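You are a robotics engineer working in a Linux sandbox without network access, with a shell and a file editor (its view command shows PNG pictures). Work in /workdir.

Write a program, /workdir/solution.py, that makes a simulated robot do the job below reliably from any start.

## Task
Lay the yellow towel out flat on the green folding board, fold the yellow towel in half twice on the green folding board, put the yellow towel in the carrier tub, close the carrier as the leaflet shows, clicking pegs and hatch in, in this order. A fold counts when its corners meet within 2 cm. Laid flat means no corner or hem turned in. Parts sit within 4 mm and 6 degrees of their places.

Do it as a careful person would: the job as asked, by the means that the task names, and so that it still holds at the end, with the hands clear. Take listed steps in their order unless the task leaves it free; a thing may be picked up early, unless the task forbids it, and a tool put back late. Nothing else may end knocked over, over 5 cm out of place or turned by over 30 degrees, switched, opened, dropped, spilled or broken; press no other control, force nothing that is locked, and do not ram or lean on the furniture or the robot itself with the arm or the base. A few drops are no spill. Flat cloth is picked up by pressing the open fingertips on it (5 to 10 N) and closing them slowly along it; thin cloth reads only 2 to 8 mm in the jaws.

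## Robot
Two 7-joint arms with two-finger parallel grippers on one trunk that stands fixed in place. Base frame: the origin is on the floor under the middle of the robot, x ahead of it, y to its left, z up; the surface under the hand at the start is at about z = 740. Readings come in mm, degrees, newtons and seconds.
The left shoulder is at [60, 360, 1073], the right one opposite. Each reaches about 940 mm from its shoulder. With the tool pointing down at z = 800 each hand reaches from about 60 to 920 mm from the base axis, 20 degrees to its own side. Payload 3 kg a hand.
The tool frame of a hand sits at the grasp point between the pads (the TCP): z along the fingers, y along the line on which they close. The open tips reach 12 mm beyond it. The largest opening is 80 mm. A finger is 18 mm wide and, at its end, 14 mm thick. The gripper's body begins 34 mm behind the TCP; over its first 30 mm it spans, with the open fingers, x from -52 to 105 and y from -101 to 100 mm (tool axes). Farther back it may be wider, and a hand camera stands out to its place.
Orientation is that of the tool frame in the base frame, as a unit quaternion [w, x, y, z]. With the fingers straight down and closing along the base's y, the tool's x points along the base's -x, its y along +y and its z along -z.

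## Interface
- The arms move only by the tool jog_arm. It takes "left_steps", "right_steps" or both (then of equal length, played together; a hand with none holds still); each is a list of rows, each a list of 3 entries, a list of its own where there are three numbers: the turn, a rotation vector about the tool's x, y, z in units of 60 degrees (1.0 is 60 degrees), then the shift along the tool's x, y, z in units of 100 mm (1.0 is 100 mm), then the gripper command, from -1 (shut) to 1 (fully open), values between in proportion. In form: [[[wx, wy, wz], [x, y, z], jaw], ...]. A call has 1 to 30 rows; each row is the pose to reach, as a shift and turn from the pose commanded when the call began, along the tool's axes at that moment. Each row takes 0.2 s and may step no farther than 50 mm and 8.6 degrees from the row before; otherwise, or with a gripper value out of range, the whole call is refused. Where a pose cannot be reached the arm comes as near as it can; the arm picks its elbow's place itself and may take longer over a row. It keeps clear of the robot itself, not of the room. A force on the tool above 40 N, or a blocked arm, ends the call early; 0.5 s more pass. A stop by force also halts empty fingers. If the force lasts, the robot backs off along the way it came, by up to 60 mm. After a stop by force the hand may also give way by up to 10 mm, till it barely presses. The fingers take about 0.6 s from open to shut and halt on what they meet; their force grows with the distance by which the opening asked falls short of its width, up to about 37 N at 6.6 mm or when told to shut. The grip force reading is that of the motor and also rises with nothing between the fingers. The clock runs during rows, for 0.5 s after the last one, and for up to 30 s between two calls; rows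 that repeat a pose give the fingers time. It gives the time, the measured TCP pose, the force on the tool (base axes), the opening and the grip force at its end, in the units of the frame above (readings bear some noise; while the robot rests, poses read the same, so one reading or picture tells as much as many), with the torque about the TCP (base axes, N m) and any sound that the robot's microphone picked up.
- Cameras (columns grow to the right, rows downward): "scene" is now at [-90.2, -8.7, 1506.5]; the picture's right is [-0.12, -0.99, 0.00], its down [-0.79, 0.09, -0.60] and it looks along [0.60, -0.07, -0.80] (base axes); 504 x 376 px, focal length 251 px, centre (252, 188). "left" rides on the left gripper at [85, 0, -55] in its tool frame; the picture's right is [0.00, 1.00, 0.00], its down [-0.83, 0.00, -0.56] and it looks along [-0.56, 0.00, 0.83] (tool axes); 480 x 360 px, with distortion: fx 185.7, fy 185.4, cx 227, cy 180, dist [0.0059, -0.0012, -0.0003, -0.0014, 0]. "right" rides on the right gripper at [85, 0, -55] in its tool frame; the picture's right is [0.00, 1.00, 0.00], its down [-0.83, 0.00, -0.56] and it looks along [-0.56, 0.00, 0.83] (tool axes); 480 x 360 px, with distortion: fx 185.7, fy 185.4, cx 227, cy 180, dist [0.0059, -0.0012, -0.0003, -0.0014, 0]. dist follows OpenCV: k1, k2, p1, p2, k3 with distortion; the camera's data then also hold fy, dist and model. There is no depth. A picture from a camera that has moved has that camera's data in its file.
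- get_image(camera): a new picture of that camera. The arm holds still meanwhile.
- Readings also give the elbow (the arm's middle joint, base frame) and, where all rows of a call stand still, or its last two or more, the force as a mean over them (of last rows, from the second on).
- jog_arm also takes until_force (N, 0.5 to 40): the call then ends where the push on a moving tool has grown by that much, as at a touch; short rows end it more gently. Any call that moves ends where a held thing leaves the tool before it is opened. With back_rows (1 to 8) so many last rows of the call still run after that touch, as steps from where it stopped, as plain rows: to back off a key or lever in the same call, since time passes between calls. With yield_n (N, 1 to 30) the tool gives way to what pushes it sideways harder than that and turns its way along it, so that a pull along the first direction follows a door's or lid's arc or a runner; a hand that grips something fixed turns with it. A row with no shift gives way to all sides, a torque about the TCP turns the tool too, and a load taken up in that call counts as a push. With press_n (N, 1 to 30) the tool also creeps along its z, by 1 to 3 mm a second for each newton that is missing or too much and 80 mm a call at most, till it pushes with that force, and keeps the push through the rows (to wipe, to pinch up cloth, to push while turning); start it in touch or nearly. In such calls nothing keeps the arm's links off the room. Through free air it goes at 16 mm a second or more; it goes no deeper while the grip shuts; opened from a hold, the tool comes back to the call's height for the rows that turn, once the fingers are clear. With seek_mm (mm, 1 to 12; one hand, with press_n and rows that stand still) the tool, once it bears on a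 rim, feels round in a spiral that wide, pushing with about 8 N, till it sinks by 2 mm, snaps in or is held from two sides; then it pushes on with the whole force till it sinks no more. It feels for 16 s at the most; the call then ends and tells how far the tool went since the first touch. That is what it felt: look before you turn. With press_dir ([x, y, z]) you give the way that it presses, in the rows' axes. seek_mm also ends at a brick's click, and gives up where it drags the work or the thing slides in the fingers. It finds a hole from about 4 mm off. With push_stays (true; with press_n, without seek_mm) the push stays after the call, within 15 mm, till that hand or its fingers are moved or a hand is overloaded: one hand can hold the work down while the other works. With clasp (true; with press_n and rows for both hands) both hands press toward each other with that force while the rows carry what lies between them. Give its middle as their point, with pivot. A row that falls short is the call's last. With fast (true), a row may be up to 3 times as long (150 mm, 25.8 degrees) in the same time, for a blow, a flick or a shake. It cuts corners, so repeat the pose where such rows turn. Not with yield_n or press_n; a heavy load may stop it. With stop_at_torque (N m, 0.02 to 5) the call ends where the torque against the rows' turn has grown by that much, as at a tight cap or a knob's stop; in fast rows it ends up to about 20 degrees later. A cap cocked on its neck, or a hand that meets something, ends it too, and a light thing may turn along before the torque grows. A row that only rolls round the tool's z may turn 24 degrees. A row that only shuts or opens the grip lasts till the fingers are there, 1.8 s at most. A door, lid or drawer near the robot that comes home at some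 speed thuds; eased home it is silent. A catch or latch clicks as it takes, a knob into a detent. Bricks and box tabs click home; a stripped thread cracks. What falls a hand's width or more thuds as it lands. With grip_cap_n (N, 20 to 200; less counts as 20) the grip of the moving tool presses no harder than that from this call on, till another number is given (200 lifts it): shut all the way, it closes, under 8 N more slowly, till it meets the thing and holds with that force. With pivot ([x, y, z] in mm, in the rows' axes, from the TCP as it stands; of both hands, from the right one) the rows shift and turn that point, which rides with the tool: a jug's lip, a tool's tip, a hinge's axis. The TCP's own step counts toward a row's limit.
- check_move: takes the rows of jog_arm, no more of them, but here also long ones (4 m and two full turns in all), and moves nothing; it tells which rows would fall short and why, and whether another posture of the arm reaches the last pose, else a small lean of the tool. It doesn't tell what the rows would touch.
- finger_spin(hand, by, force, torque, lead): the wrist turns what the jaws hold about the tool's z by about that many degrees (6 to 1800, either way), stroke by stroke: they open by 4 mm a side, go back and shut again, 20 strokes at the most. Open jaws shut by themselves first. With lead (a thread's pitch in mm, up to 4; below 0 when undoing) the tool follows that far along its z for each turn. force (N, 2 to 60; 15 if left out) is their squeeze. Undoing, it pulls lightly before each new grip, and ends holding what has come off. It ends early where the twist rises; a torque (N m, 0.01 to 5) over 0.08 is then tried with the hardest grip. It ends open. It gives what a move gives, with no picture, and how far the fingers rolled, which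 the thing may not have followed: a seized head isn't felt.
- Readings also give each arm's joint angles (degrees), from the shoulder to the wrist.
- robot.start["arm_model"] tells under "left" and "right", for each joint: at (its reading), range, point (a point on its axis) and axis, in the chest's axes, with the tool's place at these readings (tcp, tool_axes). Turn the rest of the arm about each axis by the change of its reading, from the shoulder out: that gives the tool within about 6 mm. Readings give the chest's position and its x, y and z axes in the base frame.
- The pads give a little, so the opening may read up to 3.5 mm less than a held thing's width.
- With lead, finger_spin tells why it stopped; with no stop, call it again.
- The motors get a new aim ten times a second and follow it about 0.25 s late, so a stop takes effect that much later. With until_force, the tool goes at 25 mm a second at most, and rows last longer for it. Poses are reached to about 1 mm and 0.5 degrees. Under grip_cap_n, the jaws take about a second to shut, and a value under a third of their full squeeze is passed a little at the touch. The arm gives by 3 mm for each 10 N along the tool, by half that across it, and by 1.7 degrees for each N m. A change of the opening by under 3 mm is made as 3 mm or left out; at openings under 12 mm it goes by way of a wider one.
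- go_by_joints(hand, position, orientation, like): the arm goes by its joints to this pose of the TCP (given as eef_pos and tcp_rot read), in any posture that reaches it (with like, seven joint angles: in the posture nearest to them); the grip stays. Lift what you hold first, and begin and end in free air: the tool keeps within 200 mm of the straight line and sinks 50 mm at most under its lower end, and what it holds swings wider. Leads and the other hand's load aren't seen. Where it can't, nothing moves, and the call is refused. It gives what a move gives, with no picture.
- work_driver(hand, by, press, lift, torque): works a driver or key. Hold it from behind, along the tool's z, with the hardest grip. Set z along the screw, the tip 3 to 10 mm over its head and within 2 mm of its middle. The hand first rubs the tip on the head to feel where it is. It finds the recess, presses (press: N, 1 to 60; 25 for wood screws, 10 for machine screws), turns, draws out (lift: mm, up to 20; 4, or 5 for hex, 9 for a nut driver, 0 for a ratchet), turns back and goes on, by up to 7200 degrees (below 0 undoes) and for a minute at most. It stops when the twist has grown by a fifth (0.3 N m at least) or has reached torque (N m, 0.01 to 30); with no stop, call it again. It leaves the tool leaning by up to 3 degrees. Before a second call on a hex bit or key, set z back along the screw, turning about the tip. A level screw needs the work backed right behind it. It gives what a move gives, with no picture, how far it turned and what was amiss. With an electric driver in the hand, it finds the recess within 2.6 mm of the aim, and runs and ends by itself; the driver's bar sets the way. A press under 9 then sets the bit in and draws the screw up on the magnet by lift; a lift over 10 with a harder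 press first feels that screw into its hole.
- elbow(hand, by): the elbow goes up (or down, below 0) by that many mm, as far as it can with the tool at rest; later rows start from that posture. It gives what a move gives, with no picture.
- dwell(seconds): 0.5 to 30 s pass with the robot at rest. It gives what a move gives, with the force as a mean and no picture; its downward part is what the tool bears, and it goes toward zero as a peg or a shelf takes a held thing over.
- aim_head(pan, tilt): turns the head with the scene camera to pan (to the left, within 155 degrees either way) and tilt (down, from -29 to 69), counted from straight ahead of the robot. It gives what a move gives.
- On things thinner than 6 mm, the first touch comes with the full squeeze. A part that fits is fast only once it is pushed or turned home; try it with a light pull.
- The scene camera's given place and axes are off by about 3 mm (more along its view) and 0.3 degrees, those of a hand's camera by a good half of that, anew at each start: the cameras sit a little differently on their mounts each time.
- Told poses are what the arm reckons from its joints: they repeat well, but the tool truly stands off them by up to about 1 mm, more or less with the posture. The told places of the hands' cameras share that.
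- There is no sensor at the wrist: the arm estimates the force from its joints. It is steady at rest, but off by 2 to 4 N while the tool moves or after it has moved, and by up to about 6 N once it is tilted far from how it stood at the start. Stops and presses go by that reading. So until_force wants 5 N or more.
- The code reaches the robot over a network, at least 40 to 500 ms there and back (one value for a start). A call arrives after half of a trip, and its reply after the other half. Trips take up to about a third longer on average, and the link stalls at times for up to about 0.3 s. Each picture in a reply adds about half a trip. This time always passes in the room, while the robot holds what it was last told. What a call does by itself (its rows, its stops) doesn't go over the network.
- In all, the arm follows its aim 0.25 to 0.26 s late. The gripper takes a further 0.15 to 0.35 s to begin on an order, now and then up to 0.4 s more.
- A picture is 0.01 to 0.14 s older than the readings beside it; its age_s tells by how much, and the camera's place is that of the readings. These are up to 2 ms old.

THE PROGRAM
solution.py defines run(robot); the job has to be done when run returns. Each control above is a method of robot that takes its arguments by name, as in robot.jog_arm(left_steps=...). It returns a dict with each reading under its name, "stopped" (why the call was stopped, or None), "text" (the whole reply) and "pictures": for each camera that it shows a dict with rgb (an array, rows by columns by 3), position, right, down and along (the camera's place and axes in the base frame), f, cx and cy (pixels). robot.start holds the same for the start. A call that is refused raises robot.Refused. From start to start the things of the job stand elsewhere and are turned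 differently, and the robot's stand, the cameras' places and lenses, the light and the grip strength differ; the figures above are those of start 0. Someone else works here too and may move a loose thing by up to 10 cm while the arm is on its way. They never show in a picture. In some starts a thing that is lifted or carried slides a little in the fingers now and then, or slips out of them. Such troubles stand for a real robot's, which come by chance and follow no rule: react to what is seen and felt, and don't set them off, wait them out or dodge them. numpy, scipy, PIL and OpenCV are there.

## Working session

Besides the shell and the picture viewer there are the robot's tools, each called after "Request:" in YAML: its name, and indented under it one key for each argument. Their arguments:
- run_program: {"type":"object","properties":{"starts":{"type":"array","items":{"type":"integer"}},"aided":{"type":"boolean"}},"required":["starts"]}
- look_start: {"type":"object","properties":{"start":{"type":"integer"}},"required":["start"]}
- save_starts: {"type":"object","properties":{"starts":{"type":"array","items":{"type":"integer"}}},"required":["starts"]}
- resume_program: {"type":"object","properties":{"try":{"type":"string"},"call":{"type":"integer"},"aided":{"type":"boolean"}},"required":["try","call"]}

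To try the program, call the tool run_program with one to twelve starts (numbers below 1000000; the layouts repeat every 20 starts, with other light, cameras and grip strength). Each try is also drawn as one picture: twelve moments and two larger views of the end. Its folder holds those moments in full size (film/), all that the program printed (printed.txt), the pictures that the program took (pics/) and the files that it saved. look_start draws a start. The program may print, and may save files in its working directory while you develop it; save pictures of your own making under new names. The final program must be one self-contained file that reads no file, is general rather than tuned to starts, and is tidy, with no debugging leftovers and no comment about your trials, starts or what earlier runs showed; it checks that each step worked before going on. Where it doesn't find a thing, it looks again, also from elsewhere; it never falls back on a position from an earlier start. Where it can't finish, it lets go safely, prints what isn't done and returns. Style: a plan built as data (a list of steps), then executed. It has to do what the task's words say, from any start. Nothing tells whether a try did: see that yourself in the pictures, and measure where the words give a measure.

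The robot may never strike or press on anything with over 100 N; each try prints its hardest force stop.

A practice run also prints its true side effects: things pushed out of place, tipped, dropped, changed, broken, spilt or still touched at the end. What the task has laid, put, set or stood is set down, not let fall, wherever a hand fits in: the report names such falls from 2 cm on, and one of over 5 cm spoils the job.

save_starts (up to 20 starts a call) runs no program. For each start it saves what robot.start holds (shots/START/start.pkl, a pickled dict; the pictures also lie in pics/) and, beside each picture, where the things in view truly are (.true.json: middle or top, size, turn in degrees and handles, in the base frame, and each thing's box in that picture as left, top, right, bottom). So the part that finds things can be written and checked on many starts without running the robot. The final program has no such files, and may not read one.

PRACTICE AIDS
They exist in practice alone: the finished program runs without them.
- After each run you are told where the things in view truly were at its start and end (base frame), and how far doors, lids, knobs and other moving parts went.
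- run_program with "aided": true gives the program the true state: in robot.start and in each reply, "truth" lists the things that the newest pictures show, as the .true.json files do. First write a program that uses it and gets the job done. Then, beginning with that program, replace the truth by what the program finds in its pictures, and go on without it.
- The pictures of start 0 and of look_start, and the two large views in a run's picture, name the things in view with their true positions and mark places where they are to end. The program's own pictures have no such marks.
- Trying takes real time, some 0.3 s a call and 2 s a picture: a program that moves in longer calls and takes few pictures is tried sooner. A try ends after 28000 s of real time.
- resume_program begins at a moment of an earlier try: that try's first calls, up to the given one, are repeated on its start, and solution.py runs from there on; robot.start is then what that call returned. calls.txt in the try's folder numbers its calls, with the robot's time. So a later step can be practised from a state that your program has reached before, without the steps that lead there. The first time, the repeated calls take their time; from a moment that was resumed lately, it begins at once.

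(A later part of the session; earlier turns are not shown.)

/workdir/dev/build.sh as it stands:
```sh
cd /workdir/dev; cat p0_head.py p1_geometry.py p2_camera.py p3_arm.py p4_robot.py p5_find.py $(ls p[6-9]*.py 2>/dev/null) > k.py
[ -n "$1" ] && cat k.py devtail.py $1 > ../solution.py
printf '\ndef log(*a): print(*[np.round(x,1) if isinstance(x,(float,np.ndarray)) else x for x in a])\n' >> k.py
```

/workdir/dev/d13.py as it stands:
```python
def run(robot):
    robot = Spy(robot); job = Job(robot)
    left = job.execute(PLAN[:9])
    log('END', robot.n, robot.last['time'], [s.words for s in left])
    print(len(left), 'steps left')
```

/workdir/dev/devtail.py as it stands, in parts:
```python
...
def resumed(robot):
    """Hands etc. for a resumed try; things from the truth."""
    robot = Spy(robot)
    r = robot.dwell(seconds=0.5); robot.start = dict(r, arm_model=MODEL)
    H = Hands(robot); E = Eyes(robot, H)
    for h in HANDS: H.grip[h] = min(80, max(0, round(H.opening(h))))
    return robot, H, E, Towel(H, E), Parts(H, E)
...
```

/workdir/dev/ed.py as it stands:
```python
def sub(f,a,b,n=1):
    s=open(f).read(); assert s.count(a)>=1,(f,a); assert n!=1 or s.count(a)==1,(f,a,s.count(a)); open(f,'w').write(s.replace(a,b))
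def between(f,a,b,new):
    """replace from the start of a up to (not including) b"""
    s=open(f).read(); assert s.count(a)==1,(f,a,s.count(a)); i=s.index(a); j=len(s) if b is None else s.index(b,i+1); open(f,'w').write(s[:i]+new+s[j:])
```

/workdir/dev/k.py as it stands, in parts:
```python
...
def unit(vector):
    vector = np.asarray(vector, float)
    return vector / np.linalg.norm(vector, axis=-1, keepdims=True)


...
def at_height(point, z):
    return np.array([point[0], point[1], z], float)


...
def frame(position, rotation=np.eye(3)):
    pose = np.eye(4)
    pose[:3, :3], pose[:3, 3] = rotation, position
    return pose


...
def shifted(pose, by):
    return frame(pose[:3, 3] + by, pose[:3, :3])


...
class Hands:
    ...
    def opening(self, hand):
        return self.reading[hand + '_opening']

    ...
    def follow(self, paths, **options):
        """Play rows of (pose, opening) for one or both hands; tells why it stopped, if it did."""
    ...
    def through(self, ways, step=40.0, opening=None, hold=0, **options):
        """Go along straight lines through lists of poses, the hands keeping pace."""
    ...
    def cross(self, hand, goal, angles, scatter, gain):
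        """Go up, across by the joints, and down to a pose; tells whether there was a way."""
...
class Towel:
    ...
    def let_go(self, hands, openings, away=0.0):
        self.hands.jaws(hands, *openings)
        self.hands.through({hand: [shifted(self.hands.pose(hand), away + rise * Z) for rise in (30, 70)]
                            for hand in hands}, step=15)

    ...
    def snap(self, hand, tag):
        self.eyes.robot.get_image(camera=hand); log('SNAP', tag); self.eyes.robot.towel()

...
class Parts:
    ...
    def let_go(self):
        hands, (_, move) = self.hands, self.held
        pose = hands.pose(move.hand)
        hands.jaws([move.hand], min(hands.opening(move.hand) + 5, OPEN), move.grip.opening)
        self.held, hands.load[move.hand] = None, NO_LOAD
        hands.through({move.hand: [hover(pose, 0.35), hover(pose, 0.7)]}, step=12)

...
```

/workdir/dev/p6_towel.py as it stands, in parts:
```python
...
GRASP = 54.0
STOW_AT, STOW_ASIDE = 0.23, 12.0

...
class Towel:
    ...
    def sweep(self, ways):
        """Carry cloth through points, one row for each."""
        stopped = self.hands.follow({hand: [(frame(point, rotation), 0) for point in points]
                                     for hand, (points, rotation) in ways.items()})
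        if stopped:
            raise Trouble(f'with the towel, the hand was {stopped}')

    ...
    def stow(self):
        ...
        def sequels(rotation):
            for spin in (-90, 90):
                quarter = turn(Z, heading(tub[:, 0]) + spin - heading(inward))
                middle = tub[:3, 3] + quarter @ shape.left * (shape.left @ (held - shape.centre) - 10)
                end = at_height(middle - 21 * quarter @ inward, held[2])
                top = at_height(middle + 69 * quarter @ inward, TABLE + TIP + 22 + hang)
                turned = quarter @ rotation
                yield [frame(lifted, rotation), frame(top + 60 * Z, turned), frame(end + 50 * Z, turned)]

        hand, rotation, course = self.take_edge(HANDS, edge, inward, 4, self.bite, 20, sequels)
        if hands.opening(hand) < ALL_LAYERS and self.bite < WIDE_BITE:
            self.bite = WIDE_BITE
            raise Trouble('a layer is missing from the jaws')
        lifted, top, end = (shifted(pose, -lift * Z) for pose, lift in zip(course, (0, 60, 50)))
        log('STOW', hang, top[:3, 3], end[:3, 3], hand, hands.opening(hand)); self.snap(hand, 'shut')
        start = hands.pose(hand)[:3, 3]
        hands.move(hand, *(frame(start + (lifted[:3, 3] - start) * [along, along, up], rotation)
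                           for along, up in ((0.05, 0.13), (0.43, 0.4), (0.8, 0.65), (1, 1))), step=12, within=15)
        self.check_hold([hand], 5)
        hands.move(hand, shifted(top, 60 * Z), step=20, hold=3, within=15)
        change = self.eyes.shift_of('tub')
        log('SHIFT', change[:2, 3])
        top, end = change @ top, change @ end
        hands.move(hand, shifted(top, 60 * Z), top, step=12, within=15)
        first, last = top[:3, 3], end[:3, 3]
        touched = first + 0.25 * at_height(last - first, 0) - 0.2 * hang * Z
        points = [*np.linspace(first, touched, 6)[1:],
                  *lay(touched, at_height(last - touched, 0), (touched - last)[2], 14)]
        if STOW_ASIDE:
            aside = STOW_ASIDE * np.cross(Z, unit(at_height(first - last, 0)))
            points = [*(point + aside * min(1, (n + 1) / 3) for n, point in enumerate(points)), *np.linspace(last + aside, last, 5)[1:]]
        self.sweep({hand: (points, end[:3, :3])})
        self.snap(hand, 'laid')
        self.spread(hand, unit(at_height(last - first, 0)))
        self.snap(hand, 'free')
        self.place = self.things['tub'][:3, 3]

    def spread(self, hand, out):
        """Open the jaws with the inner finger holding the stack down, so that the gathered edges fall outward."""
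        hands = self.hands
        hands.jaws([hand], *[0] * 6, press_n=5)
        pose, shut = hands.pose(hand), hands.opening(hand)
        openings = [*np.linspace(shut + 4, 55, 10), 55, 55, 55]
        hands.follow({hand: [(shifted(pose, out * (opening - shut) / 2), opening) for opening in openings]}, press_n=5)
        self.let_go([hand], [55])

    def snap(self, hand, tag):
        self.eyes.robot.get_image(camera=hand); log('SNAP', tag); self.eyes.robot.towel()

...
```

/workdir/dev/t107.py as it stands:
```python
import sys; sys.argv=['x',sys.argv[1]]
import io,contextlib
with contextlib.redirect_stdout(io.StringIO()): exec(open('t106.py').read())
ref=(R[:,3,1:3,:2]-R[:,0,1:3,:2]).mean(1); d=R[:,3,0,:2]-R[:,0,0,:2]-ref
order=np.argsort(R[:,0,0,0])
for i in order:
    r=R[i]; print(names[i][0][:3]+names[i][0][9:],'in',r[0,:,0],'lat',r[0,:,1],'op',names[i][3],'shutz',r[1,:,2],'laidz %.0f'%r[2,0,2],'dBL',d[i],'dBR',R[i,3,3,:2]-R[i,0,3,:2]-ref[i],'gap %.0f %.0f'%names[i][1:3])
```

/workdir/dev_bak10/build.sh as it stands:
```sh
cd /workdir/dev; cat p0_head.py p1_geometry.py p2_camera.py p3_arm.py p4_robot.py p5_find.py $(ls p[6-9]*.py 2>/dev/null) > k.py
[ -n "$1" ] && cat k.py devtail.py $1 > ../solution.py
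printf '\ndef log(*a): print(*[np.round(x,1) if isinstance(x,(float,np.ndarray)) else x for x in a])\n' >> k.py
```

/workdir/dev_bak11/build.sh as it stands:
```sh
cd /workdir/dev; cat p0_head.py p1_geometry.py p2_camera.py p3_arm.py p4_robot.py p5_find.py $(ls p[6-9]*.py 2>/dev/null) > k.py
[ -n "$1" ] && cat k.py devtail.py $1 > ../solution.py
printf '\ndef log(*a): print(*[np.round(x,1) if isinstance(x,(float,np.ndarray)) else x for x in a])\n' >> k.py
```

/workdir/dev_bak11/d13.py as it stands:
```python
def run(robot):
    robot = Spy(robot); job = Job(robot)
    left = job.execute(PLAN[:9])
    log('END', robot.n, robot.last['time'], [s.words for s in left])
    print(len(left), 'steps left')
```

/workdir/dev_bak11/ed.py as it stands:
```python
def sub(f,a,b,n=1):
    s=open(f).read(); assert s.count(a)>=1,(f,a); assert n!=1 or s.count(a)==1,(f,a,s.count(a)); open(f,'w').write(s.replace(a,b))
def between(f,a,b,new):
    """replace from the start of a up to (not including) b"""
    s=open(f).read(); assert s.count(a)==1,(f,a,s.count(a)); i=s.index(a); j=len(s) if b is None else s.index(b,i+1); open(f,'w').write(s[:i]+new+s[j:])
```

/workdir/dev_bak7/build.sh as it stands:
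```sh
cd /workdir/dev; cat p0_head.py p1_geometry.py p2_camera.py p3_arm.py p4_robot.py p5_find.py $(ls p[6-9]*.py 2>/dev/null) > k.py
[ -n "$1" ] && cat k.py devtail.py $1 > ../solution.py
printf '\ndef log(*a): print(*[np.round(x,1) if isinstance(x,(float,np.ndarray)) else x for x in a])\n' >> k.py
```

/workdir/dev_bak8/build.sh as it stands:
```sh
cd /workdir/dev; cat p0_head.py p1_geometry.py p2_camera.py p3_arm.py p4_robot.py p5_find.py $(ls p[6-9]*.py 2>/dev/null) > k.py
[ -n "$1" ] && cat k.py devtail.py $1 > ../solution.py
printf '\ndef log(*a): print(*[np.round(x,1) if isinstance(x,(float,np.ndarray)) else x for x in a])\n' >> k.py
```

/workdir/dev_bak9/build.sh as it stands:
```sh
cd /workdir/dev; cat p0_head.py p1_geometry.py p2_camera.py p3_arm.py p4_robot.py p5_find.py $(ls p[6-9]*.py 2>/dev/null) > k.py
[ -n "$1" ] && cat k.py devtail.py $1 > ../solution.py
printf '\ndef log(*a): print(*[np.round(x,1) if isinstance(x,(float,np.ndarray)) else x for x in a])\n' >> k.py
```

View /workdir/v/a.png

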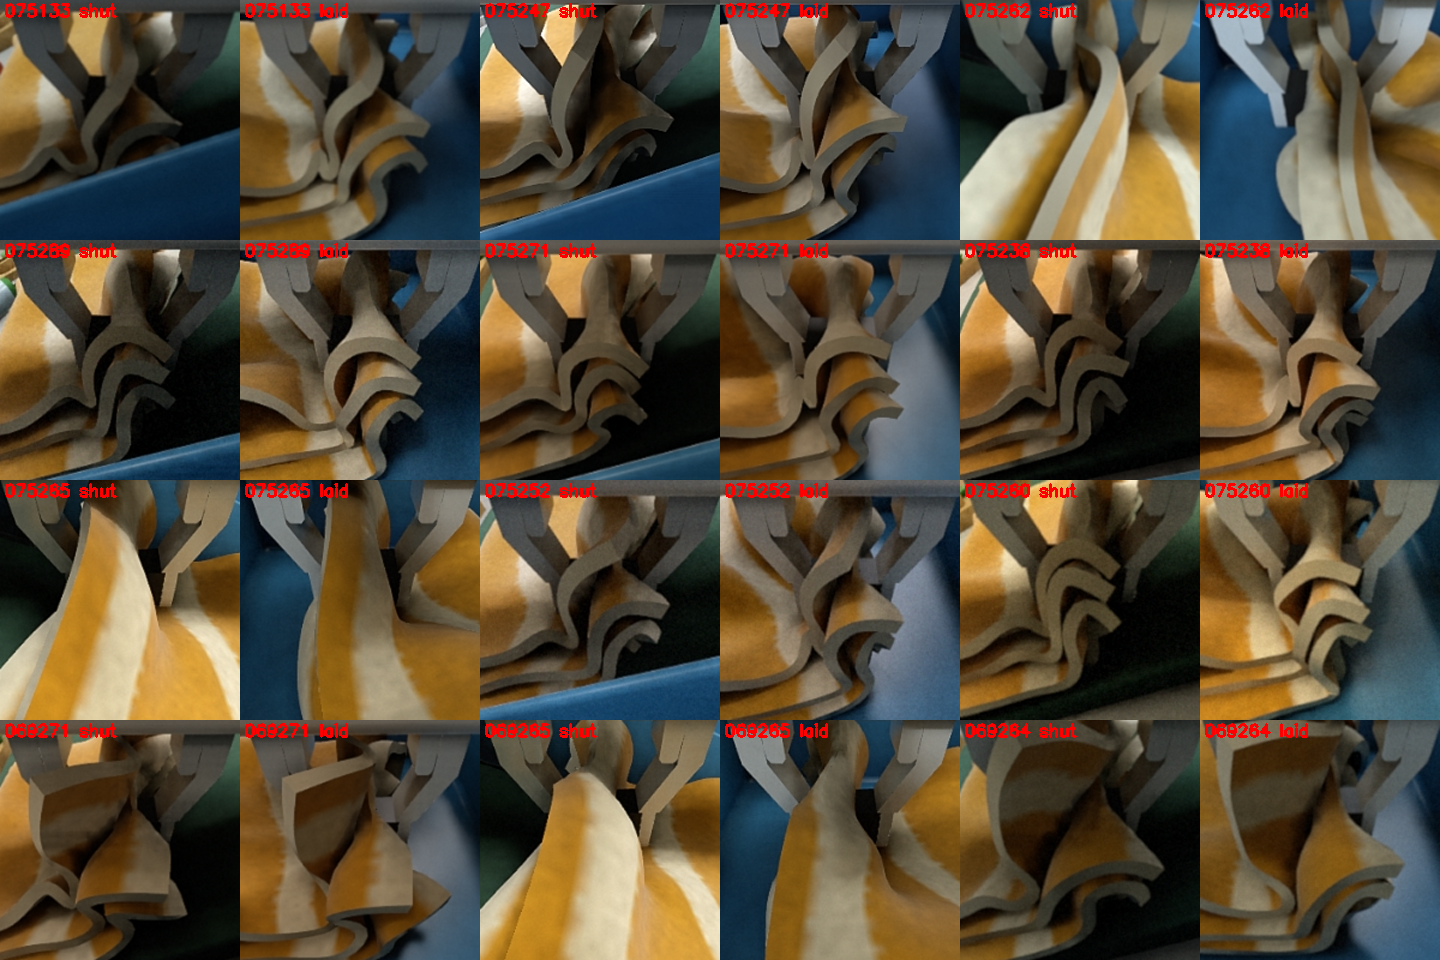

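```bash
cd /workdir/dev; cat > d17.py <<'E'
UP, OUT, SWING = 16.0, 10.0, 1.0
def run(robot):
    robot, H, E, T, P = resumed(robot)
    hand = min(HANDS, key=H.opening); H.grip[hand] = 0
    pose = H.pose(hand); out = unit(at_height(pose[:3, 1] * np.sign(pose[1, 1]), 0)); side = np.cross(out, Z)
    pose = shifted(pose, UP * Z)
    H.through({hand: [pose]}, step=7)
    T.snap(hand, 'laid')
    shut = H.opening(hand)
    H.follow({hand: [(shifted(pose, SWING * out * (o - shut) / 2), o) for o in [*np.linspace(shut + 4, 55, 10), 55, 55, 55]]})
    T.snap(hand, 'open')
    T.let_go([hand], [55])
    T.snap(hand, 'free')
E
sh build.sh d17.py
```

```text
(no output)
```

Request:
resume_program:
  try: "075_start292"
  call: 168
  aided: true

```text
start 292: the program ran to its end; ended at 399 s after 8 calls; force stops 0; side effects: none; picture: runs/077_start292/film.png
truly, at the start (base frame, mm): yellow towel middle [594.0, 55.0, 764.0], its own corners [[730.0, -78.0, 759.0], [715.0, 227.0, 759.0], [554.0, 87.0, 764.0], [472.0, -79.0, 759.0]], 77% lying open; green folding board top [569.0, 47.0, 756.0], turned 90.0 degrees; carrier tub top [598.0, 378.0, 744.0], turned -90.0 degrees; carrier cover middle [594.0, -311.0, 795.0], turned -88.0 degrees; drinking bottle middle [766.0, 85.0, 757.0], turned -18.0 degrees; cover peg middle [833.0, 81.0, 750.0], turned 85.0 degrees; cover peg middle [849.0, 354.0, 750.0], turned 71.0 degrees; feeding hatch middle [807.0, -169.0, 776.0], turned 90.0 degrees; carrier tub middle [598.0, 378.0, 771.0], turned -90.0 degrees; bottle block middle [807.0, -136.0, 757.0], turned -90.0 degrees; green folding board middle [569.0, 47.0, 748.0], turned -90.0 degrees; peg block middle [785.0, 263.0, 751.0], turned -90.0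 degrees
truly, at the end (base frame, mm): yellow towel middle [605.0, 371.0, 762.0], its own corners [[648.0, 460.0, 769.0], [640.0, 458.0, 747.0], [653.0, 466.0, 751.0], [654.0, 460.0, 758.0]], 23% lying open; green folding board top [569.0, 47.0, 756.0], turned 90.0 degrees; carrier tub top [598.0, 378.0, 744.0], turned -90.0 degrees; carrier cover middle [594.0, -311.0, 795.0], turned -88.0 degrees; drinking bottle middle [766.0, 85.0, 757.0], turned -18.0 degrees; feeding hatch middle [807.0, -169.0, 776.0], turned 90.0 degrees; carrier tub middle [598.0, 378.0, 771.0], turned -90.0 degrees; peg block middle [785.0, 263.0, 751.0], turned -90.0 degrees; green folding board middle [569.0, 47.0, 748.0], turned -90.0 degrees
```

```bash
cd /workdir; cut -c1-120 runs/077_start292/log.txt
```

```text
#2 t392 jog l [635.5,399.5,792.8] F [0,0,0] op 10.4 g 41 J [-19,32,14,120,-16,30,-173]  
#3 picture left
SNAP laid
   TRUE4 BL [643,420,764] TL [19,3,15] TR [19,4,33] BR [21,-21,64] GAP 29.7
#4 t396 jog l [635.8,421.9,793.5] F [1,-1,1] op 55.2 g 0 J [-21,33,14,120,-16,30,-175]  
#5 picture left
SNAP open
   TRUE4 BL [640,458,747] TL [24,-10,38] TR [23,-13,43] BR [14,-12,52] GAP 26.4
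#6 t397 jog l [635.8,421.8,793.5] F [1,-1,1] op 55.2 g 0 J [-21,33,14,120,-16,30,-175]  
#7 t399 jog l [635.2,422.5,863.] F [2,1,1] op 55.2 g 0 J [-24,24,18,121,-12,37,-177]  
#8 picture left
SNAP free
   TRUE4 BL [640,458,747] TL [13,8,4] TR [14,2,11] BR [8,2,22] GAP 15.3
```

```bash
cd /workdir/dev; cat > /tmp/e.py <<'E'
from ed import *
between('p6_towel.py',"        if STOW_ASIDE:","        self.sweep({hand: (points, end","")
sub('p6_towel.py',"STOW_AT, STOW_ASIDE = 0.23, 12.0","STOW_AT = 0.24")
sub('p6_towel.py',"end = at_height(middle - 21 * quarter @ inward, held[2])","end = at_height(middle - 21 * quarter @ inward, held[2] + 16)")
sub('p6_towel.py',"frame(end + 50 * Z, turned)]","frame(end + 34 * Z, turned)]")
sub('p6_towel.py',"zip(course, (0, 60, 50))","zip(course, (0, 60, 34))")
between('p6_towel.py',"    def spread(self","    def snap(",'''    def spread(self, hand, out):
        """Open only the outer finger, with room under the gathered edges, so that they unfurl outward."""
        hands = self.hands
        pose, shut = hands.pose(hand), hands.opening(hand)
        openings = [*np.linspace(shut + 4, 55, 10), 55, 55, 55]
        hands.follow({hand: [(shifted(pose, out * (opening - shut) / 2), opening) for opening in openings]})
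        self.snap(hand, 'open')
        self.let_go([hand], [55])

''')
E
PYTHONPATH=. python3 /tmp/e.py; sed -n '/def stow/,/def snap/p' p6_towel.py | tail -30; sh build.sh d13.py
```

```text
        log('STOW', hang, top[:3, 3], end[:3, 3], hand, hands.opening(hand)); self.snap(hand, 'shut')
        start = hands.pose(hand)[:3, 3]
        hands.move(hand, *(frame(start + (lifted[:3, 3] - start) * [along, along, up], rotation)
                           for along, up in ((0.05, 0.13), (0.43, 0.4), (0.8, 0.65), (1, 1))), step=12, within=15)
        self.check_hold([hand], 5)
        hands.move(hand, shifted(top, 60 * Z), step=20, hold=3, within=15)
        change = self.eyes.shift_of('tub')
        log('SHIFT', change[:2, 3])
        top, end = change @ top, change @ end
        hands.move(hand, shifted(top, 60 * Z), top, step=12, within=15)
        first, last = top[:3, 3], end[:3, 3]
        touched = first + 0.25 * at_height(last - first, 0) - 0.2 * hang * Z
        points = [*np.linspace(first, touched, 6)[1:],
                  *lay(touched, at_height(last - touched, 0), (touched - last)[2], 14)]
        self.sweep({hand: (points, end[:3, :3])})
        self.snap(hand, 'laid')
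        self.spread(hand, unit(at_height(last - first, 0)))
        self.snap(hand, 'free')
        self.place = self.things['tub'][:3, 3]

    def spread(self, hand, out):
        """Open only the outer finger, with room under the gathered edges, so that they unfurl outward."""
        hands = self.hands
        pose, shut = hands.pose(hand), hands.opening(hand)
        openings = [*np.linspace(shut + 4, 55, 10), 55, 55, 55]
        hands.follow({hand: [(shifted(pose, out * (opening - shut) / 2), opening) for opening in openings]})
        self.snap(hand, 'open')
        self.let_go([hand], [55])

    def snap(self, hand, tag):
```

Request:
run_program:
  starts: [247,252,265,271,284,289,292,133,238,260,261,262]
  aided: true

```text
start 247: the program ran to its end; ended at 418 s after 199 calls; force stops 0; side effects: none; picture: runs/078_start247/film.png
truly, at the start (base frame, mm): yellow towel middle [544.0, 105.0, 764.0], its own corners [[680.0, -28.0, 759.0], [665.0, 276.0, 759.0], [504.0, 137.0, 764.0], [422.0, -29.0, 759.0]], 77% lying open; green folding board top [526.0, 98.0, 756.0], turned 89.0 degrees; carrier tub top [548.0, 428.0, 744.0], turned -90.0 degrees; carrier cover middle [616.0, -346.0, 795.0], turned -83.0 degrees; drinking bottle middle [783.0, 76.0, 757.0], turned -34.0 degrees; cover peg middle [781.0, 198.0, 750.0], turned -135.0 degrees; cover peg middle [772.0, 418.0, 750.0], turned 138.0 degrees; feeding hatch middle [764.0, -99.0, 776.0], turned 103.0 degrees; carrier tub middle [548.0, 428.0, 771.0], turned -90.0 degrees; green folding board middle [526.0, 98.0, 748.0], turned -91.0 degrees
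truly, at the end (base frame, mm): yellow towel middle [553.0, 420.0, 763.0], its own corners [[607.0, 501.0, 778.0], [609.0, 503.0, 747.0], [617.0, 509.0, 754.0], [614.0, 501.0, 766.0]], 23% lying open; green folding board top [526.0, 98.0, 756.0], turned 89.0 degrees; carrier tub top [548.0, 428.0, 744.0], turned -90.0 degrees; carrier cover middle [616.0, -346.0, 795.0], turned -83.0 degrees; drinking bottle middle [783.0, 76.0, 757.0], turned -34.0 degrees; cover peg middle [772.0, 418.0, 750.0], turned 138.0 degrees; feeding hatch middle [764.0, -99.0, 776.0], turned 103.0 degrees; carrier tub middle [548.0, 428.0, 771.0], turned -90.0 degrees; peg block middle [735.0, 313.0, 751.0], turned -90.0 degrees; green folding board middle [526.0, 98.0, 748.0], turned -91.0 degrees; leaflet middle [920.0, 111.0, 873.0], turned -91.0 degrees
0 steps left

start 252: the program ran to its end; ended at 440 s after 200 calls; force stops 0; side effects: none; picture: runs/078_start252/film.png
truly, at the start (base frame, mm): yellow towel middle [594.0, 55.0, 764.0], its own corners [[730.0, -78.0, 759.0], [715.0, 227.0, 759.0], [554.0, 87.0, 764.0], [472.0, -79.0, 759.0]], 77% lying open; green folding board top [569.0, 47.0, 756.0], turned 90.0 degrees; carrier tub top [598.0, 378.0, 744.0], turned -90.0 degrees; carrier cover middle [594.0, -311.0, 795.0], turned -88.0 degrees; drinking bottle middle [766.0, 85.0, 757.0], turned -18.0 degrees; cover peg middle [833.0, 81.0, 750.0], turned 85.0 degrees; cover peg middle [849.0, 354.0, 750.0], turned 71.0 degrees; feeding hatch middle [807.0, -169.0, 776.0], turned 90.0 degrees; carrier tub middle [598.0, 378.0, 771.0], turned -90.0 degrees; green folding board middle [569.0, 47.0, 748.0], turned -90.0 degrees; bottle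 block middle [807.0, -136.0, 757.0], turned -90.0 degrees; peg block middle [785.0, 263.0, 751.0], turned -90.0 degrees
truly, at the end (base frame, mm): yellow towel middle [605.0, 367.0, 765.0], its own corners [[646.0, 457.0, 764.0], [648.0, 449.0, 747.0], [654.0, 460.0, 756.0], [660.0, 457.0, 760.0]], 23% lying open; green folding board top [569.0, 47.0, 756.0], turned 90.0 degrees; carrier tub top [598.0, 378.0, 744.0], turned -90.0 degrees; carrier cover middle [594.0, -311.0, 795.0], turned -88.0 degrees; drinking bottle middle [766.0, 85.0, 757.0], turned -18.0 degrees; cover peg middle [833.0, 81.0, 750.0], turned 85.0 degrees; cover peg middle [849.0, 354.0, 750.0], turned 71.0 degrees; feeding hatch middle [807.0, -169.0, 776.0], turned 90.0 degrees; carrier tub middle [598.0, 378.0, 771.0], turned -90.0 degrees; peg block middle [785.0, 263.0, 751.0], turned -90.0 degrees; green folding board middle [569.0, 47.0, 748.0], turned -90.0 degrees; leaflet middle [968.0, 54.0, 873.0], turned -93.0 degrees
0 steps left

start 265: the program ran to its end; ended at 475 s after 186 calls; force stops 1, the hardest at 40 N; side effects: none; picture: runs/078_start265/film.png
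truly, at the start (base frame, mm): yellow towel middle [594.0, 105.0, 764.0], its own corners [[730.0, -28.0, 759.0], [715.0, 277.0, 759.0], [554.0, 137.0, 764.0], [472.0, -29.0, 759.0]], 77% lying open; green folding board top [588.0, 98.0, 756.0], turned 90.0 degrees; carrier tub top [598.0, 428.0, 744.0], turned -90.0 degrees; carrier cover middle [615.0, -294.0, 795.0], turned 4.0 degrees; drinking bottle middle [777.0, 82.0, 757.0], turned -165.0 degrees; cover peg middle [819.0, 425.0, 750.0], turned -57.0 degrees; cover peg middle [803.0, -1.0, 750.0], turned -20.0 degrees; feeding hatch middle [790.0, -156.0, 776.0], turned 92.0 degrees; carrier tub middle [598.0, 428.0, 771.0], turned -90.0 degrees; bottle block middle [789.0, -123.0, 757.0], turned -88.0 degrees; green folding board middle [588.0, 98.0, 748.0], turned -90.0 degrees
truly, at the end (base frame, mm): yellow towel middle [597.0, 420.0, 762.0], its own corners [[656.0, 499.0, 764.0], [646.0, 503.0, 747.0], [662.0, 504.0, 750.0], [664.0, 498.0, 757.0]], 23% lying open; green folding board top [588.0, 98.0, 756.0], turned 90.0 degrees; carrier tub top [598.0, 428.0, 744.0], turned -90.0 degrees; carrier cover middle [615.0, -294.0, 795.0], turned 4.0 degrees; drinking bottle middle [777.0, 82.0, 757.0], turned -165.0 degrees; cover peg middle [819.0, 425.0, 750.0], turned -57.0 degrees; feeding hatch middle [790.0, -156.0, 776.0], turned 92.0 degrees; carrier tub middle [598.0, 428.0, 771.0], turned -90.0 degrees; peg block middle [785.0, 313.0, 751.0], turned -90.0 degrees; green folding board middle [588.0, 98.0, 748.0], turned -90.0 degrees
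0 steps left

start 271: the program ran to its end; ended at 423 s after 207 calls; force stops 0; side effects: none; picture: runs/078_start271/film.png
truly, at the start (base frame, mm): yellow towel middle [488.0, -14.0, 764.0], its own corners [[620.0, -151.0, 759.0], [613.0, 154.0, 759.0], [448.0, 19.0, 764.0], [362.0, -145.0, 759.0]], 78% lying open; green folding board top [488.0, -2.0, 756.0], turned 90.0 degrees; carrier tub top [498.0, 328.0, 744.0], turned -90.0 degrees; carrier cover middle [498.0, -337.0, 795.0], turned -90.0 degrees; drinking bottle middle [781.0, -301.0, 757.0], turned 166.0 degrees; cover peg middle [702.0, 113.0, 750.0], turned 134.0 degrees; cover peg middle [690.0, 29.0, 750.0], turned -80.0 degrees; feeding hatch middle [685.0, -250.0, 776.0], turned 90.0 degrees; carrier tub middle [498.0, 328.0, 771.0], turned -90.0 degrees; bottle block middle [685.0, -217.0, 757.0], turned -90.0 degrees; peg block middle [685.0, 213.0, 751.0], turned -90.0 degrees; green folding board middle [488.0, -2.0, 748.0], turned -90.0 degrees; leaflet middle [847.0, 24.0, 873.0], turned -90.0 degrees
truly, at the end (base frame, mm): yellow towel middle [499.0, 317.0, 762.0], its own corners [[550.0, 405.0, 762.0], [551.0, 396.0, 747.0], [565.0, 403.0, 750.0], [557.0, 400.0, 757.0]], 23% lying open; green folding board top [488.0, -2.0, 756.0], turned 90.0 degrees; carrier tub top [498.0, 328.0, 744.0], turned -90.0 degrees; carrier cover middle [524.0, -408.0, 795.0], turned -90.0 degrees; drinking bottle middle [781.0, -301.0, 757.0], turned 166.0 degrees; cover peg middle [690.0, 29.0, 750.0], turned -80.0 degrees; feeding hatch middle [685.0, -250.0, 776.0], turned 90.0 degrees; carrier tub middle [498.0, 328.0, 771.0], turned -90.0 degrees; peg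 block middle [685.0, 213.0, 751.0], turned -90.0 degrees; green folding board middle [488.0, -2.0, 748.0], turned -90.0 degrees; leaflet middle [847.0, 24.0, 873.0], turned -90.0 degrees
0 steps left

start 284: the program ran to its end; ended at 410 s after 199 calls; force stops 0; side effects: none; picture: runs/078_start284/film.png
truly, at the start (base frame, mm): yellow towel middle [529.0, -53.0, 764.0], its own corners [[666.0, -185.0, 759.0], [649.0, 119.0, 759.0], [489.0, -21.0, 764.0], [408.0, -188.0, 759.0]], 78% lying open; green folding board top [525.0, -53.0, 756.0], turned 92.0 degrees; carrier tub top [548.0, 278.0, 744.0], turned -90.0 degrees; carrier cover middle [505.0, -449.0, 795.0], turned 102.0 degrees; drinking bottle middle [767.0, -143.0, 757.0], turned 58.0 degrees; cover peg middle [756.0, 49.0, 750.0], turned 151.0 degrees; cover peg middle [740.0, -12.0, 750.0], turned -149.0 degrees; feeding hatch middle [751.0, -320.0, 776.0], turned 94.0 degrees; carrier tub middle [548.0, 278.0, 771.0], turned -90.0 degrees; peg block middle [735.0, 163.0, 751.0], turned -90.0 degrees; bottle block middle [748.0, -287.0, 757.0], turned -86.0 degrees; green folding board middle [525.0, -53.0, 748.0], turned -88.0 degrees; leaflet middle [913.0, -80.0, 873.0], turned -92.0 degrees
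truly, at the end (base frame, mm): yellow towel middle [554.0, 270.0, 762.0], its own corners [[607.0, 355.0, 762.0], [604.0, 350.0, 747.0], [620.0, 350.0, 752.0], [616.0, 354.0, 756.0]], 23% lying open; green folding board top [525.0, -53.0, 756.0], turned 92.0 degrees; carrier tub top [548.0, 278.0, 744.0], turned -90.0 degrees; carrier cover middle [505.0, -449.0, 795.0], turned 102.0 degrees; drinking bottle middle [767.0, -143.0, 757.0], turned 58.0 degrees; cover peg middle [756.0, 49.0, 750.0], turned 151.0 degrees; cover peg middle [740.0, -12.0, 750.0], turned -149.0 degrees; feeding hatch middle [751.0, -320.0, 776.0], turned 94.0 degrees; carrier tub middle [548.0, 278.0, 771.0], turned -90.0 degrees; peg block middle [735.0, 163.0, 751.0], turned -90.0 degrees; green folding board middle [525.0, -53.0, 748.0], turned -88.0 degrees
truly, parts that move: door lever turns from 0 (shut) to 40 (open) degrees: -0 at the start, -0 to -0 on the way, -0 at the end
0 steps left

start 289: the program ran to its end; ended at 393 s after 180 calls; force stops 0; side effects: none; picture: runs/078_start289/film.png
truly, at the start (base frame, mm): yellow towel middle [433.0, -56.0, 764.0], its own corners [[570.0, -188.0, 759.0], [553.0, 116.0, 759.0], [393.0, -24.0, 764.0], [312.0, -191.0, 759.0]], 77% lying open; green folding board top [434.0, -47.0, 756.0], turned 89.0 degrees; carrier tub top [448.0, 278.0, 744.0], turned -90.0 degrees; carrier cover middle [445.0, -463.0, 795.0], turned -88.0 degrees; drinking bottle middle [634.0, -127.0, 757.0], turned 137.0 degrees; cover peg middle [639.0, -18.0, 750.0], turned 143.0 degrees; cover peg middle [668.0, 57.0, 750.0], turned -6.0 degrees; feeding hatch middle [638.0, -294.0, 776.0], turned 92.0 degrees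; bottle block middle [636.0, -261.0, 757.0], turned -88.0 degrees; peg block middle [635.0, 163.0, 751.0], turned -90.0 degrees; carrier tub middle [448.0, 278.0, 771.0], turned -90.0 degrees; leaflet middle [819.0, -80.0, 873.0], turned -90.0 degrees; green folding board middle [434.0, -47.0, 748.0], turned -91.0 degrees
truly, at the end (base frame, mm): yellow towel middle [459.0, 265.0, 763.0], its own corners [[501.0, 356.0, 760.0], [500.0, 352.0, 747.0], [516.0, 352.0, 751.0], [516.0, 350.0, 757.0]], 23% lying open; green folding board top [434.0, -47.0, 756.0], turned 89.0 degrees; carrier tub top [448.0, 278.0, 744.0], turned -90.0 degrees; carrier cover middle [445.0, -463.0, 795.0], turned -88.0 degrees; drinking bottle middle [634.0, -127.0, 757.0], turned 137.0 degrees; cover peg middle [639.0, -18.0, 750.0], turned 143.0 degrees; feeding hatch middle [638.0, -294.0, 776.0], turned 92.0 degrees; carrier tub middle [448.0, 278.0, 771.0], turned -90.0 degrees; peg block middle [635.0, 163.0, 751.0], turned -90.0 degrees; green folding board middle [434.0, -47.0, 748.0], turned -91.0 degrees
truly, parts that move: door lever turns from 0 (shut) to 40 (open) degrees: -0 at the start, -0 to -0 on the way, -0 at the end
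0 steps left

start 292: the program ran to its end; ended at 440 s after 191 calls; force stops 0; side effects: none; picture: runs/078_start292/film.png
truly, at the start (base frame, mm): yellow towel middle [594.0, 55.0, 764.0], its own corners [[730.0, -78.0, 759.0], [715.0, 227.0, 759.0], [554.0, 87.0, 764.0], [472.0, -79.0, 759.0]], 77% lying open; green folding board top [569.0, 47.0, 756.0], turned 90.0 degrees; carrier tub top [598.0, 378.0, 744.0], turned -90.0 degrees; carrier cover middle [594.0, -311.0, 795.0], turned -88.0 degrees; drinking bottle middle [766.0, 85.0, 757.0], turned -18.0 degrees; cover peg middle [833.0, 81.0, 750.0], turned 85.0 degrees; cover peg middle [849.0, 354.0, 750.0], turned 71.0 degrees; feeding hatch middle [807.0, -169.0, 776.0], turned 90.0 degrees; carrier tub middle [598.0, 378.0, 771.0], turned -90.0 degrees; bottle block middle [807.0, -136.0, 757.0], turned -90.0 degrees; green folding board middle [569.0, 47.0, 748.0], turned -90.0 degrees; peg block middle [785.0, 263.0, 751.0], turned -90.0 degrees
truly, at the end (base frame, mm): yellow towel middle [601.0, 366.0, 763.0], its own corners [[661.0, 444.0, 771.0], [651.0, 455.0, 747.0], [661.0, 455.0, 752.0], [665.0, 446.0, 759.0]], 23% lying open; green folding board top [569.0, 47.0, 756.0], turned 90.0 degrees; carrier tub top [598.0, 378.0, 744.0], turned -90.0 degrees; carrier cover middle [594.0, -311.0, 795.0], turned -88.0 degrees; drinking bottle middle [766.0, 85.0, 757.0], turned -18.0 degrees; cover peg middle [833.0, 81.0, 750.0], turned 85.0 degrees; cover peg middle [849.0, 354.0, 750.0], turned 71.0 degrees; feeding hatch middle [807.0, -169.0, 776.0], turned 90.0 degrees; carrier tub middle [598.0, 378.0, 771.0], turned -90.0 degrees; peg block middle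 [785.0, 263.0, 751.0], turned -90.0 degrees; green folding board middle [569.0, 47.0, 748.0], turned -90.0 degrees; leaflet middle [968.0, 54.0, 873.0], turned -93.0 degrees
0 steps left

start 133: the program ran to its end; ended at 428 s after 185 calls; force stops 0; side effects: none; picture: runs/078_start133/film.png
truly, at the start (base frame, mm): yellow towel middle [437.0, -14.0, 764.0], its own corners [[574.0, -147.0, 759.0], [557.0, 158.0, 759.0], [397.0, 18.0, 764.0], [316.0, -149.0, 759.0]], 78% lying open; green folding board top [433.0, 7.0, 756.0], turned 89.0 degrees; carrier tub top [448.0, 328.0, 744.0], turned -90.0 degrees; carrier cover middle [435.0, -386.0, 795.0], turned 175.0 degrees; drinking bottle middle [640.0, -365.0, 757.0], turned -96.0 degrees; cover peg middle [665.0, 61.0, 750.0], turned -74.0 degrees; cover peg middle [638.0, -62.0, 750.0], turned -62.0 degrees; feeding hatch middle [646.0, -242.0, 776.0], turned 94.0 degrees; peg block middle [635.0, 213.0, 751.0], turned -90.0 degrees; carrier tub middle [448.0, 328.0, 771.0], turned -90.0 degrees; bottle block middle [644.0, -209.0, 757.0], turned -86.0 degrees; leaflet middle [813.0, -38.0, 873.0], turned -86.0 degrees; green folding board middle [433.0, 7.0, 748.0], turned -91.0 degrees
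truly, at the end (base frame, mm): yellow towel middle [450.0, 320.0, 759.0], its own corners [[504.0, 404.0, 768.0], [502.0, 403.0, 747.0], [506.0, 410.0, 752.0], [513.0, 405.0, 758.0]], 25% lying open; green folding board top [434.0, 7.0, 756.0], turned 89.0 degrees; carrier tub top [448.0, 328.0, 744.0], turned -90.0 degrees; carrier cover middle [435.0, -386.0, 795.0], turned 175.0 degrees; drinking bottle middle [640.0, -365.0, 757.0], turned -96.0 degrees; cover peg middle [665.0, 61.0, 750.0], turned -74.0 degrees; feeding hatch middle [646.0, -242.0, 776.0], turned 94.0 degrees; carrier tub middle [448.0, 328.0, 771.0], turned -90.0 degrees; peg block middle [635.0, 213.0, 751.0], turned -90.0 degrees; green folding board middle [434.0, 7.0, 748.0], turned -91.0 degrees
truly, parts that move: door lever turns from 0 (shut) to 40 (open) degrees: -0 at the start, -0 to -0 on the way, -0 at the end
0 steps left

start 238: the program ran to its end; ended at 389 s after 192 calls; force stops 0; side effects: none; picture: runs/078_start238/film.png
truly, at the start (base frame, mm): yellow towel middle [490.0, 47.0, 764.0], its own corners [[628.0, -84.0, 759.0], [608.0, 221.0, 759.0], [449.0, 79.0, 764.0], [371.0, -89.0, 759.0]], 77% lying open; green folding board top [478.0, 46.0, 756.0], turned 91.0 degrees; carrier tub top [498.0, 378.0, 744.0], turned -90.0 degrees; carrier cover middle [498.0, -287.0, 795.0], turned -90.0 degrees; drinking bottle middle [687.0, 53.0, 757.0], turned -3.0 degrees; cover peg middle [670.0, 173.0, 750.0], turned -178.0 degrees; cover peg middle [743.0, 284.0, 750.0], turned -67.0 degrees; feeding hatch middle [721.0, -207.0, 776.0], turned 56.0 degrees; carrier tub middle [498.0, 378.0, 771.0], turned -90.0 degrees; peg block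 middle [685.0, 263.0, 751.0], turned -90.0 degrees; bottle block middle [739.0, -180.0, 757.0], turned -124.0 degrees; green folding board middle [478.0, 46.0, 748.0], turned -89.0 degrees
truly, at the end (base frame, mm): yellow towel middle [500.0, 370.0, 759.0], its own corners [[551.0, 457.0, 764.0], [550.0, 454.0, 747.0], [559.0, 461.0, 752.0], [565.0, 456.0, 758.0]], 25% lying open; green folding board top [478.0, 46.0, 756.0], turned 91.0 degrees; carrier tub top [498.0, 378.0, 744.0], turned -90.0 degrees; carrier cover middle [473.0, -395.0, 795.0], turned -88.0 degrees; drinking bottle middle [687.0, 53.0, 757.0], turned -3.0 degrees; cover peg middle [670.0, 173.0, 750.0], turned -178.0 degrees; cover peg middle [743.0, 284.0, 750.0], turned -67.0 degrees; feeding hatch middle [721.0, -207.0, 776.0], turned 56.0 degrees; carrier tub middle [498.0, 378.0, 771.0], turned -90.0 degrees; peg block middle [685.0, 263.0, 751.0], turned -90.0 degrees; green folding board middle [478.0, 46.0, 748.0], turned -89.0 degrees; leaflet middle [874.0, 134.0, 873.0], turned -89.0 degrees
0 steps left

start 260: the program ran to its end; ended at 366 s after 174 calls; force stops 0; side effects: none; picture: runs/078_start260/film.png
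truly, at the start (base frame, mm): yellow towel middle [444.0, 5.0, 764.0], its own corners [[580.0, -128.0, 759.0], [565.0, 176.0, 759.0], [404.0, 37.0, 764.0], [322.0, -129.0, 759.0]], 77% lying open; green folding board top [422.0, -27.0, 756.0], turned 91.0 degrees; carrier tub top [448.0, 328.0, 744.0], turned -90.0 degrees; carrier cover middle [466.0, -421.0, 795.0], turned 179.0 degrees; drinking bottle middle [643.0, 29.0, 757.0], turned 43.0 degrees; cover peg middle [653.0, 325.0, 750.0], turned 34.0 degrees; cover peg middle [649.0, 112.0, 750.0], turned 96.0 degrees; feeding hatch middle [657.0, -285.0, 776.0], turned 102.0 degrees; bottle block middle [650.0, -253.0, 757.0], turned -78.0 degrees; peg block middle [635.0, 213.0, 751.0], turned -90.0 degrees; green folding board middle [422.0, -27.0, 748.0], turned -89.0 degrees; leaflet middle [813.0, 35.0, 873.0], turned -90.0 degrees; carrier tub middle [448.0, 328.0, 771.0], turned -90.0 degrees
truly, at the end (base frame, mm): yellow towel middle [451.0, 321.0, 760.0], its own corners [[497.0, 406.0, 766.0], [500.0, 408.0, 747.0], [507.0, 412.0, 753.0], [509.0, 404.0, 759.0]], 24% lying open; green folding board top [422.0, -27.0, 756.0], turned 91.0 degrees; carrier tub top [448.0, 328.0, 744.0], turned -90.0 degrees; carrier cover middle [466.0, -421.0, 795.0], turned 179.0 degrees; drinking bottle middle [643.0, 29.0, 757.0], turned 43.0 degrees; cover peg middle [653.0, 325.0, 750.0], turned 34.0 degrees; cover peg middle [649.0, 112.0, 750.0], turned 96.0 degrees; feeding hatch middle [657.0, -285.0, 776.0], turned 102.0 degrees; carrier tub middle [448.0, 328.0, 771.0], turned -90.0 degrees; peg block middle [635.0, 213.0, 751.0], turned -90.0 degrees; green folding board middle [422.0, -27.0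, 748.0], turned -89.0 degrees; leaflet middle [813.0, 35.0, 873.0], turned -90.0 degrees
truly, parts that move: door lever turns from 0 (shut) to 40 (open) degrees: -0 at the start, -0 to -0 on the way, -0 at the end
0 steps left

start 261: the program ran to its end; ended at 411 s after 175 calls; force stops 0; side effects: none; picture: runs/078_start261/film.png
truly, at the start (base frame, mm): yellow towel middle [541.0, -67.0, 764.0], its own corners [[672.0, -204.0, 759.0], [666.0, 101.0, 759.0], [501.0, -34.0, 764.0], [415.0, -198.0, 759.0]], 77% lying open; green folding board top [533.0, -49.0, 756.0], turned 90.0 degrees; carrier tub top [548.0, 278.0, 744.0], turned -90.0 degrees; carrier cover middle [489.0, -441.0, 795.0], turned -1.0 degrees; drinking bottle middle [801.0, -411.0, 757.0], turned 103.0 degrees; cover peg middle [838.0, 141.0, 750.0], turned 162.0 degrees; cover peg middle [725.0, -133.0, 750.0], turned 121.0 degrees; feeding hatch middle [745.0, -279.0, 776.0], turned 97.0 degrees; peg block middle [735.0, 163.0, 751.0], turned -90.0 degrees; carrier tub middle [548.0, 278.0, 771.0], turned -90.0 degrees; green folding board middle [533.0, -49.0, 748.0], turned -90.0 degrees; bottle block middle [741.0, -246.0, 757.0], turned -83.0 degrees; leaflet middle [912.0, -125.0, 873.0], turned -95.0 degrees
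truly, at the end (base frame, mm): yellow towel middle [547.0, 264.0, 764.0], its own corners [[608.0, 344.0, 770.0], [602.0, 349.0, 747.0], [618.0, 349.0, 751.0], [611.0, 345.0, 761.0]], 23% lying open; green folding board top [533.0, -49.0, 756.0], turned 90.0 degrees; carrier tub top [548.0, 278.0, 744.0], turned -90.0 degrees; carrier cover middle [489.0, -441.0, 795.0], turned -1.0 degrees; drinking bottle middle [801.0, -411.0, 757.0], turned 103.0 degrees; feeding hatch middle [745.0, -279.0, 776.0], turned 97.0 degrees; carrier tub middle [548.0, 278.0, 771.0], turned -90.0 degrees; peg block middle [735.0, 163.0, 751.0], turned -90.0 degrees; green folding board middle [533.0, -49.0, 748.0], turned -90.0 degrees
0 steps left

start 262: the program ran to its end; ended at 434 s after 216 calls; force stops 0; side effects: none; picture: runs/078_start262/film.png
truly, at the start (base frame, mm): yellow towel middle [579.0, 70.0, 764.0], its own corners [[714.0, -65.0, 759.0], [702.0, 240.0, 759.0], [539.0, 103.0, 764.0], [456.0, -63.0, 759.0]], 78% lying open; green folding board top [588.0, 98.0, 756.0], turned 90.0 degrees; carrier tub top [598.0, 428.0, 744.0], turned -90.0 degrees; carrier cover middle [598.0, -237.0, 795.0], turned -90.0 degrees; drinking bottle middle [780.0, 149.0, 757.0], turned 172.0 degrees; cover peg middle [837.0, 356.0, 750.0], turned -93.0 degrees; cover peg middle [814.0, 235.0, 750.0], turned -111.0 degrees; feeding hatch middle [791.0, -150.0, 776.0], turned 93.0 degrees; carrier tub middle [598.0, 428.0, 771.0], turned -90.0 degrees; green folding board middle [588.0, 98.0, 748.0], turned -90.0 degrees; peg block middle [785.0, 313.0, 751.0], turned -90.0 degrees
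truly, at the end (base frame, mm): yellow towel middle [603.0, 417.0, 764.0], its own corners [[649.0, 501.0, 768.0], [653.0, 505.0, 747.0], [664.0, 505.0, 751.0], [663.0, 502.0, 758.0]], 24% lying open; green folding board top [588.0, 98.0, 756.0], turned 90.0 degrees; carrier tub top [598.0, 428.0, 744.0], turned -90.0 degrees; carrier cover middle [569.0, -306.0, 795.0], turned -90.0 degrees; drinking bottle middle [780.0, 149.0, 757.0], turned 172.0 degrees; cover peg middle [837.0, 356.0, 750.0], turned -93.0 degrees; feeding hatch middle [791.0, -150.0, 776.0], turned 93.0 degrees; carrier tub middle [598.0, 428.0, 771.0], turned -90.0 degrees; peg block middle [785.0, 313.0, 751.0], turned -90.0 degrees; green folding board middle [588.0, 98.0, 748.0], turned -90.0 degrees
0 steps left
```

```bash
cd /workdir/dev; python3 t106.py 078 | head -7;  python3 t107.py 078
```

```text
12
before  in [-36. -39. -35. -36.] [4.1, 2.4, 1.6, 2.7] lat [31. 40. 42. 37.] [2.3, 2.7, 2.7, 0.9] z [ 0.  7. 13. 19.]
shut    in [-11. -17. -19. -11.] [3.7, 3.9, 2.5, 5.2] lat [24. 34. 34. 34.] [3.9, 3.8, 3.5, 2.4] z [ 5. 13. 25. 45.]
laid    in [-18. -20. -18.  -5.] [6.2, 4.2, 4.5, 5.3] lat [23. 32. 33. 32.] [4.9, 5.9, 4.4, 1.6] z [33. 44. 56. 72.]
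final   in [-53. -57. -52. -53.] [2.8, 4.5, 4.0, 4.8] lat [18. 29. 29. 20.] [3.6, 5.1, 2.6, 4.5] z [ 0.  5. 12. 19.]
rel change in [-1.4, -0.4, -0.6] [2.4, 4.0, 2.8] lat [2.1, 1.1, -3.6] [2.6, 2.9, 4.3]
gap before 11.6 after 15.0 [19. 17. 16. 16. 16. 16. 16. 15. 14. 13. 12. 11.]
078247 in [-43. -43. -38. -37.] lat [28. 38. 38. 37.] op 13.7 shutz [ 0. 11. 23. 56.] laidz 26 dBL [4. 3.] dBR [ 0. -7.] gap 11 13
078260 in [-42. -42. -37. -38.] lat [30. 36. 38. 35.] op 13.6 shutz [ 0.  6. 19. 54.] laidz 28 dBL [ 2. -1.] dBR [ 1. -9.] gap 10 12
078261 in [-39. -40. -36. -33.] lat [31. 43. 37. 35.] op 11.8 shutz [ 8. 10. 23. 46.] laidz 37 dBL [-0. -3.] dBR [-2. -2.] gap 12 16
078292 in [-39. -40. -37. -34.] lat [30. 39. 39. 37.] op 11.2 shutz [ 2.  6. 18. 47.] laidz 31 dBL [-4. -3.] dBR [ 2. -1.] gap 10 17
078289 in [-38. -38. -36. -40.] lat [29. 40. 43. 36.] op 12.8 shutz [ 7. 10. 26. 28.] laidz 40 dBL [-0. -3.] dBR [-2. -9.] gap 14 16
078262 in [-37. -36. -34. -34.] lat [35. 43. 43. 37.] op 11.9 shutz [ 7.  9. 20. 48.] laidz 41 dBL [-0. -3.] dBR [ 1. -9.] gap 8 16
078284 in [-36. -36. -36. -39.] lat [31. 43. 43. 37.] op 12.0 shutz [ 9. 11. 24. 30.] laidz 40 dBL [ 2. -2.] dBR [ 1. -6.] gap 12 16
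078265 in [-35. -37. -36. -33.] lat [31. 41. 43. 36.] op 11.6 shutz [12. 23. 35. 46.] laidz 39 dBL [-3. -6.] dBR [-2. -1.] gap 12 19
078133 in [-35. -39. -34. -33.] lat [31. 37. 44. 38.] op 12.5 shutz [ 7. 18. 33. 51.] laidz 33 dBL [2. 2.] dBR [ 0. -3.] gap 13 11
078238 in [-34. -38. -33. -34.] lat [33. 40. 45. 36.] op 12.2 shutz [ 7. 17. 29. 50.] laidz 31 dBL [ 3. -3.] dBR [ 0. -5.] gap 11 15
078252 in [-33. -39. -33. -37.] lat [33. 39. 46. 37.] op 13.4 shutz [ 2. 13. 19. 51.] laidz 21 dBL [6. 1.] dBR [ 3. -6.] gap 13 14
078271 in [-27. -35. -33. -39.] lat [36. 46. 42. 38.] op 11.9 shutz [ 4. 18. 28. 29.] laidz 34 dBL [-2. -1.] dBR [ 1. -5.] gap 14 16
```

```bash
cd /workdir/dev; sed -i 's/^STOW_AT = .*/STOW_AT = 0.275/' p6_towel.py; sh build.sh d13.py
```

```text
(no output)
```

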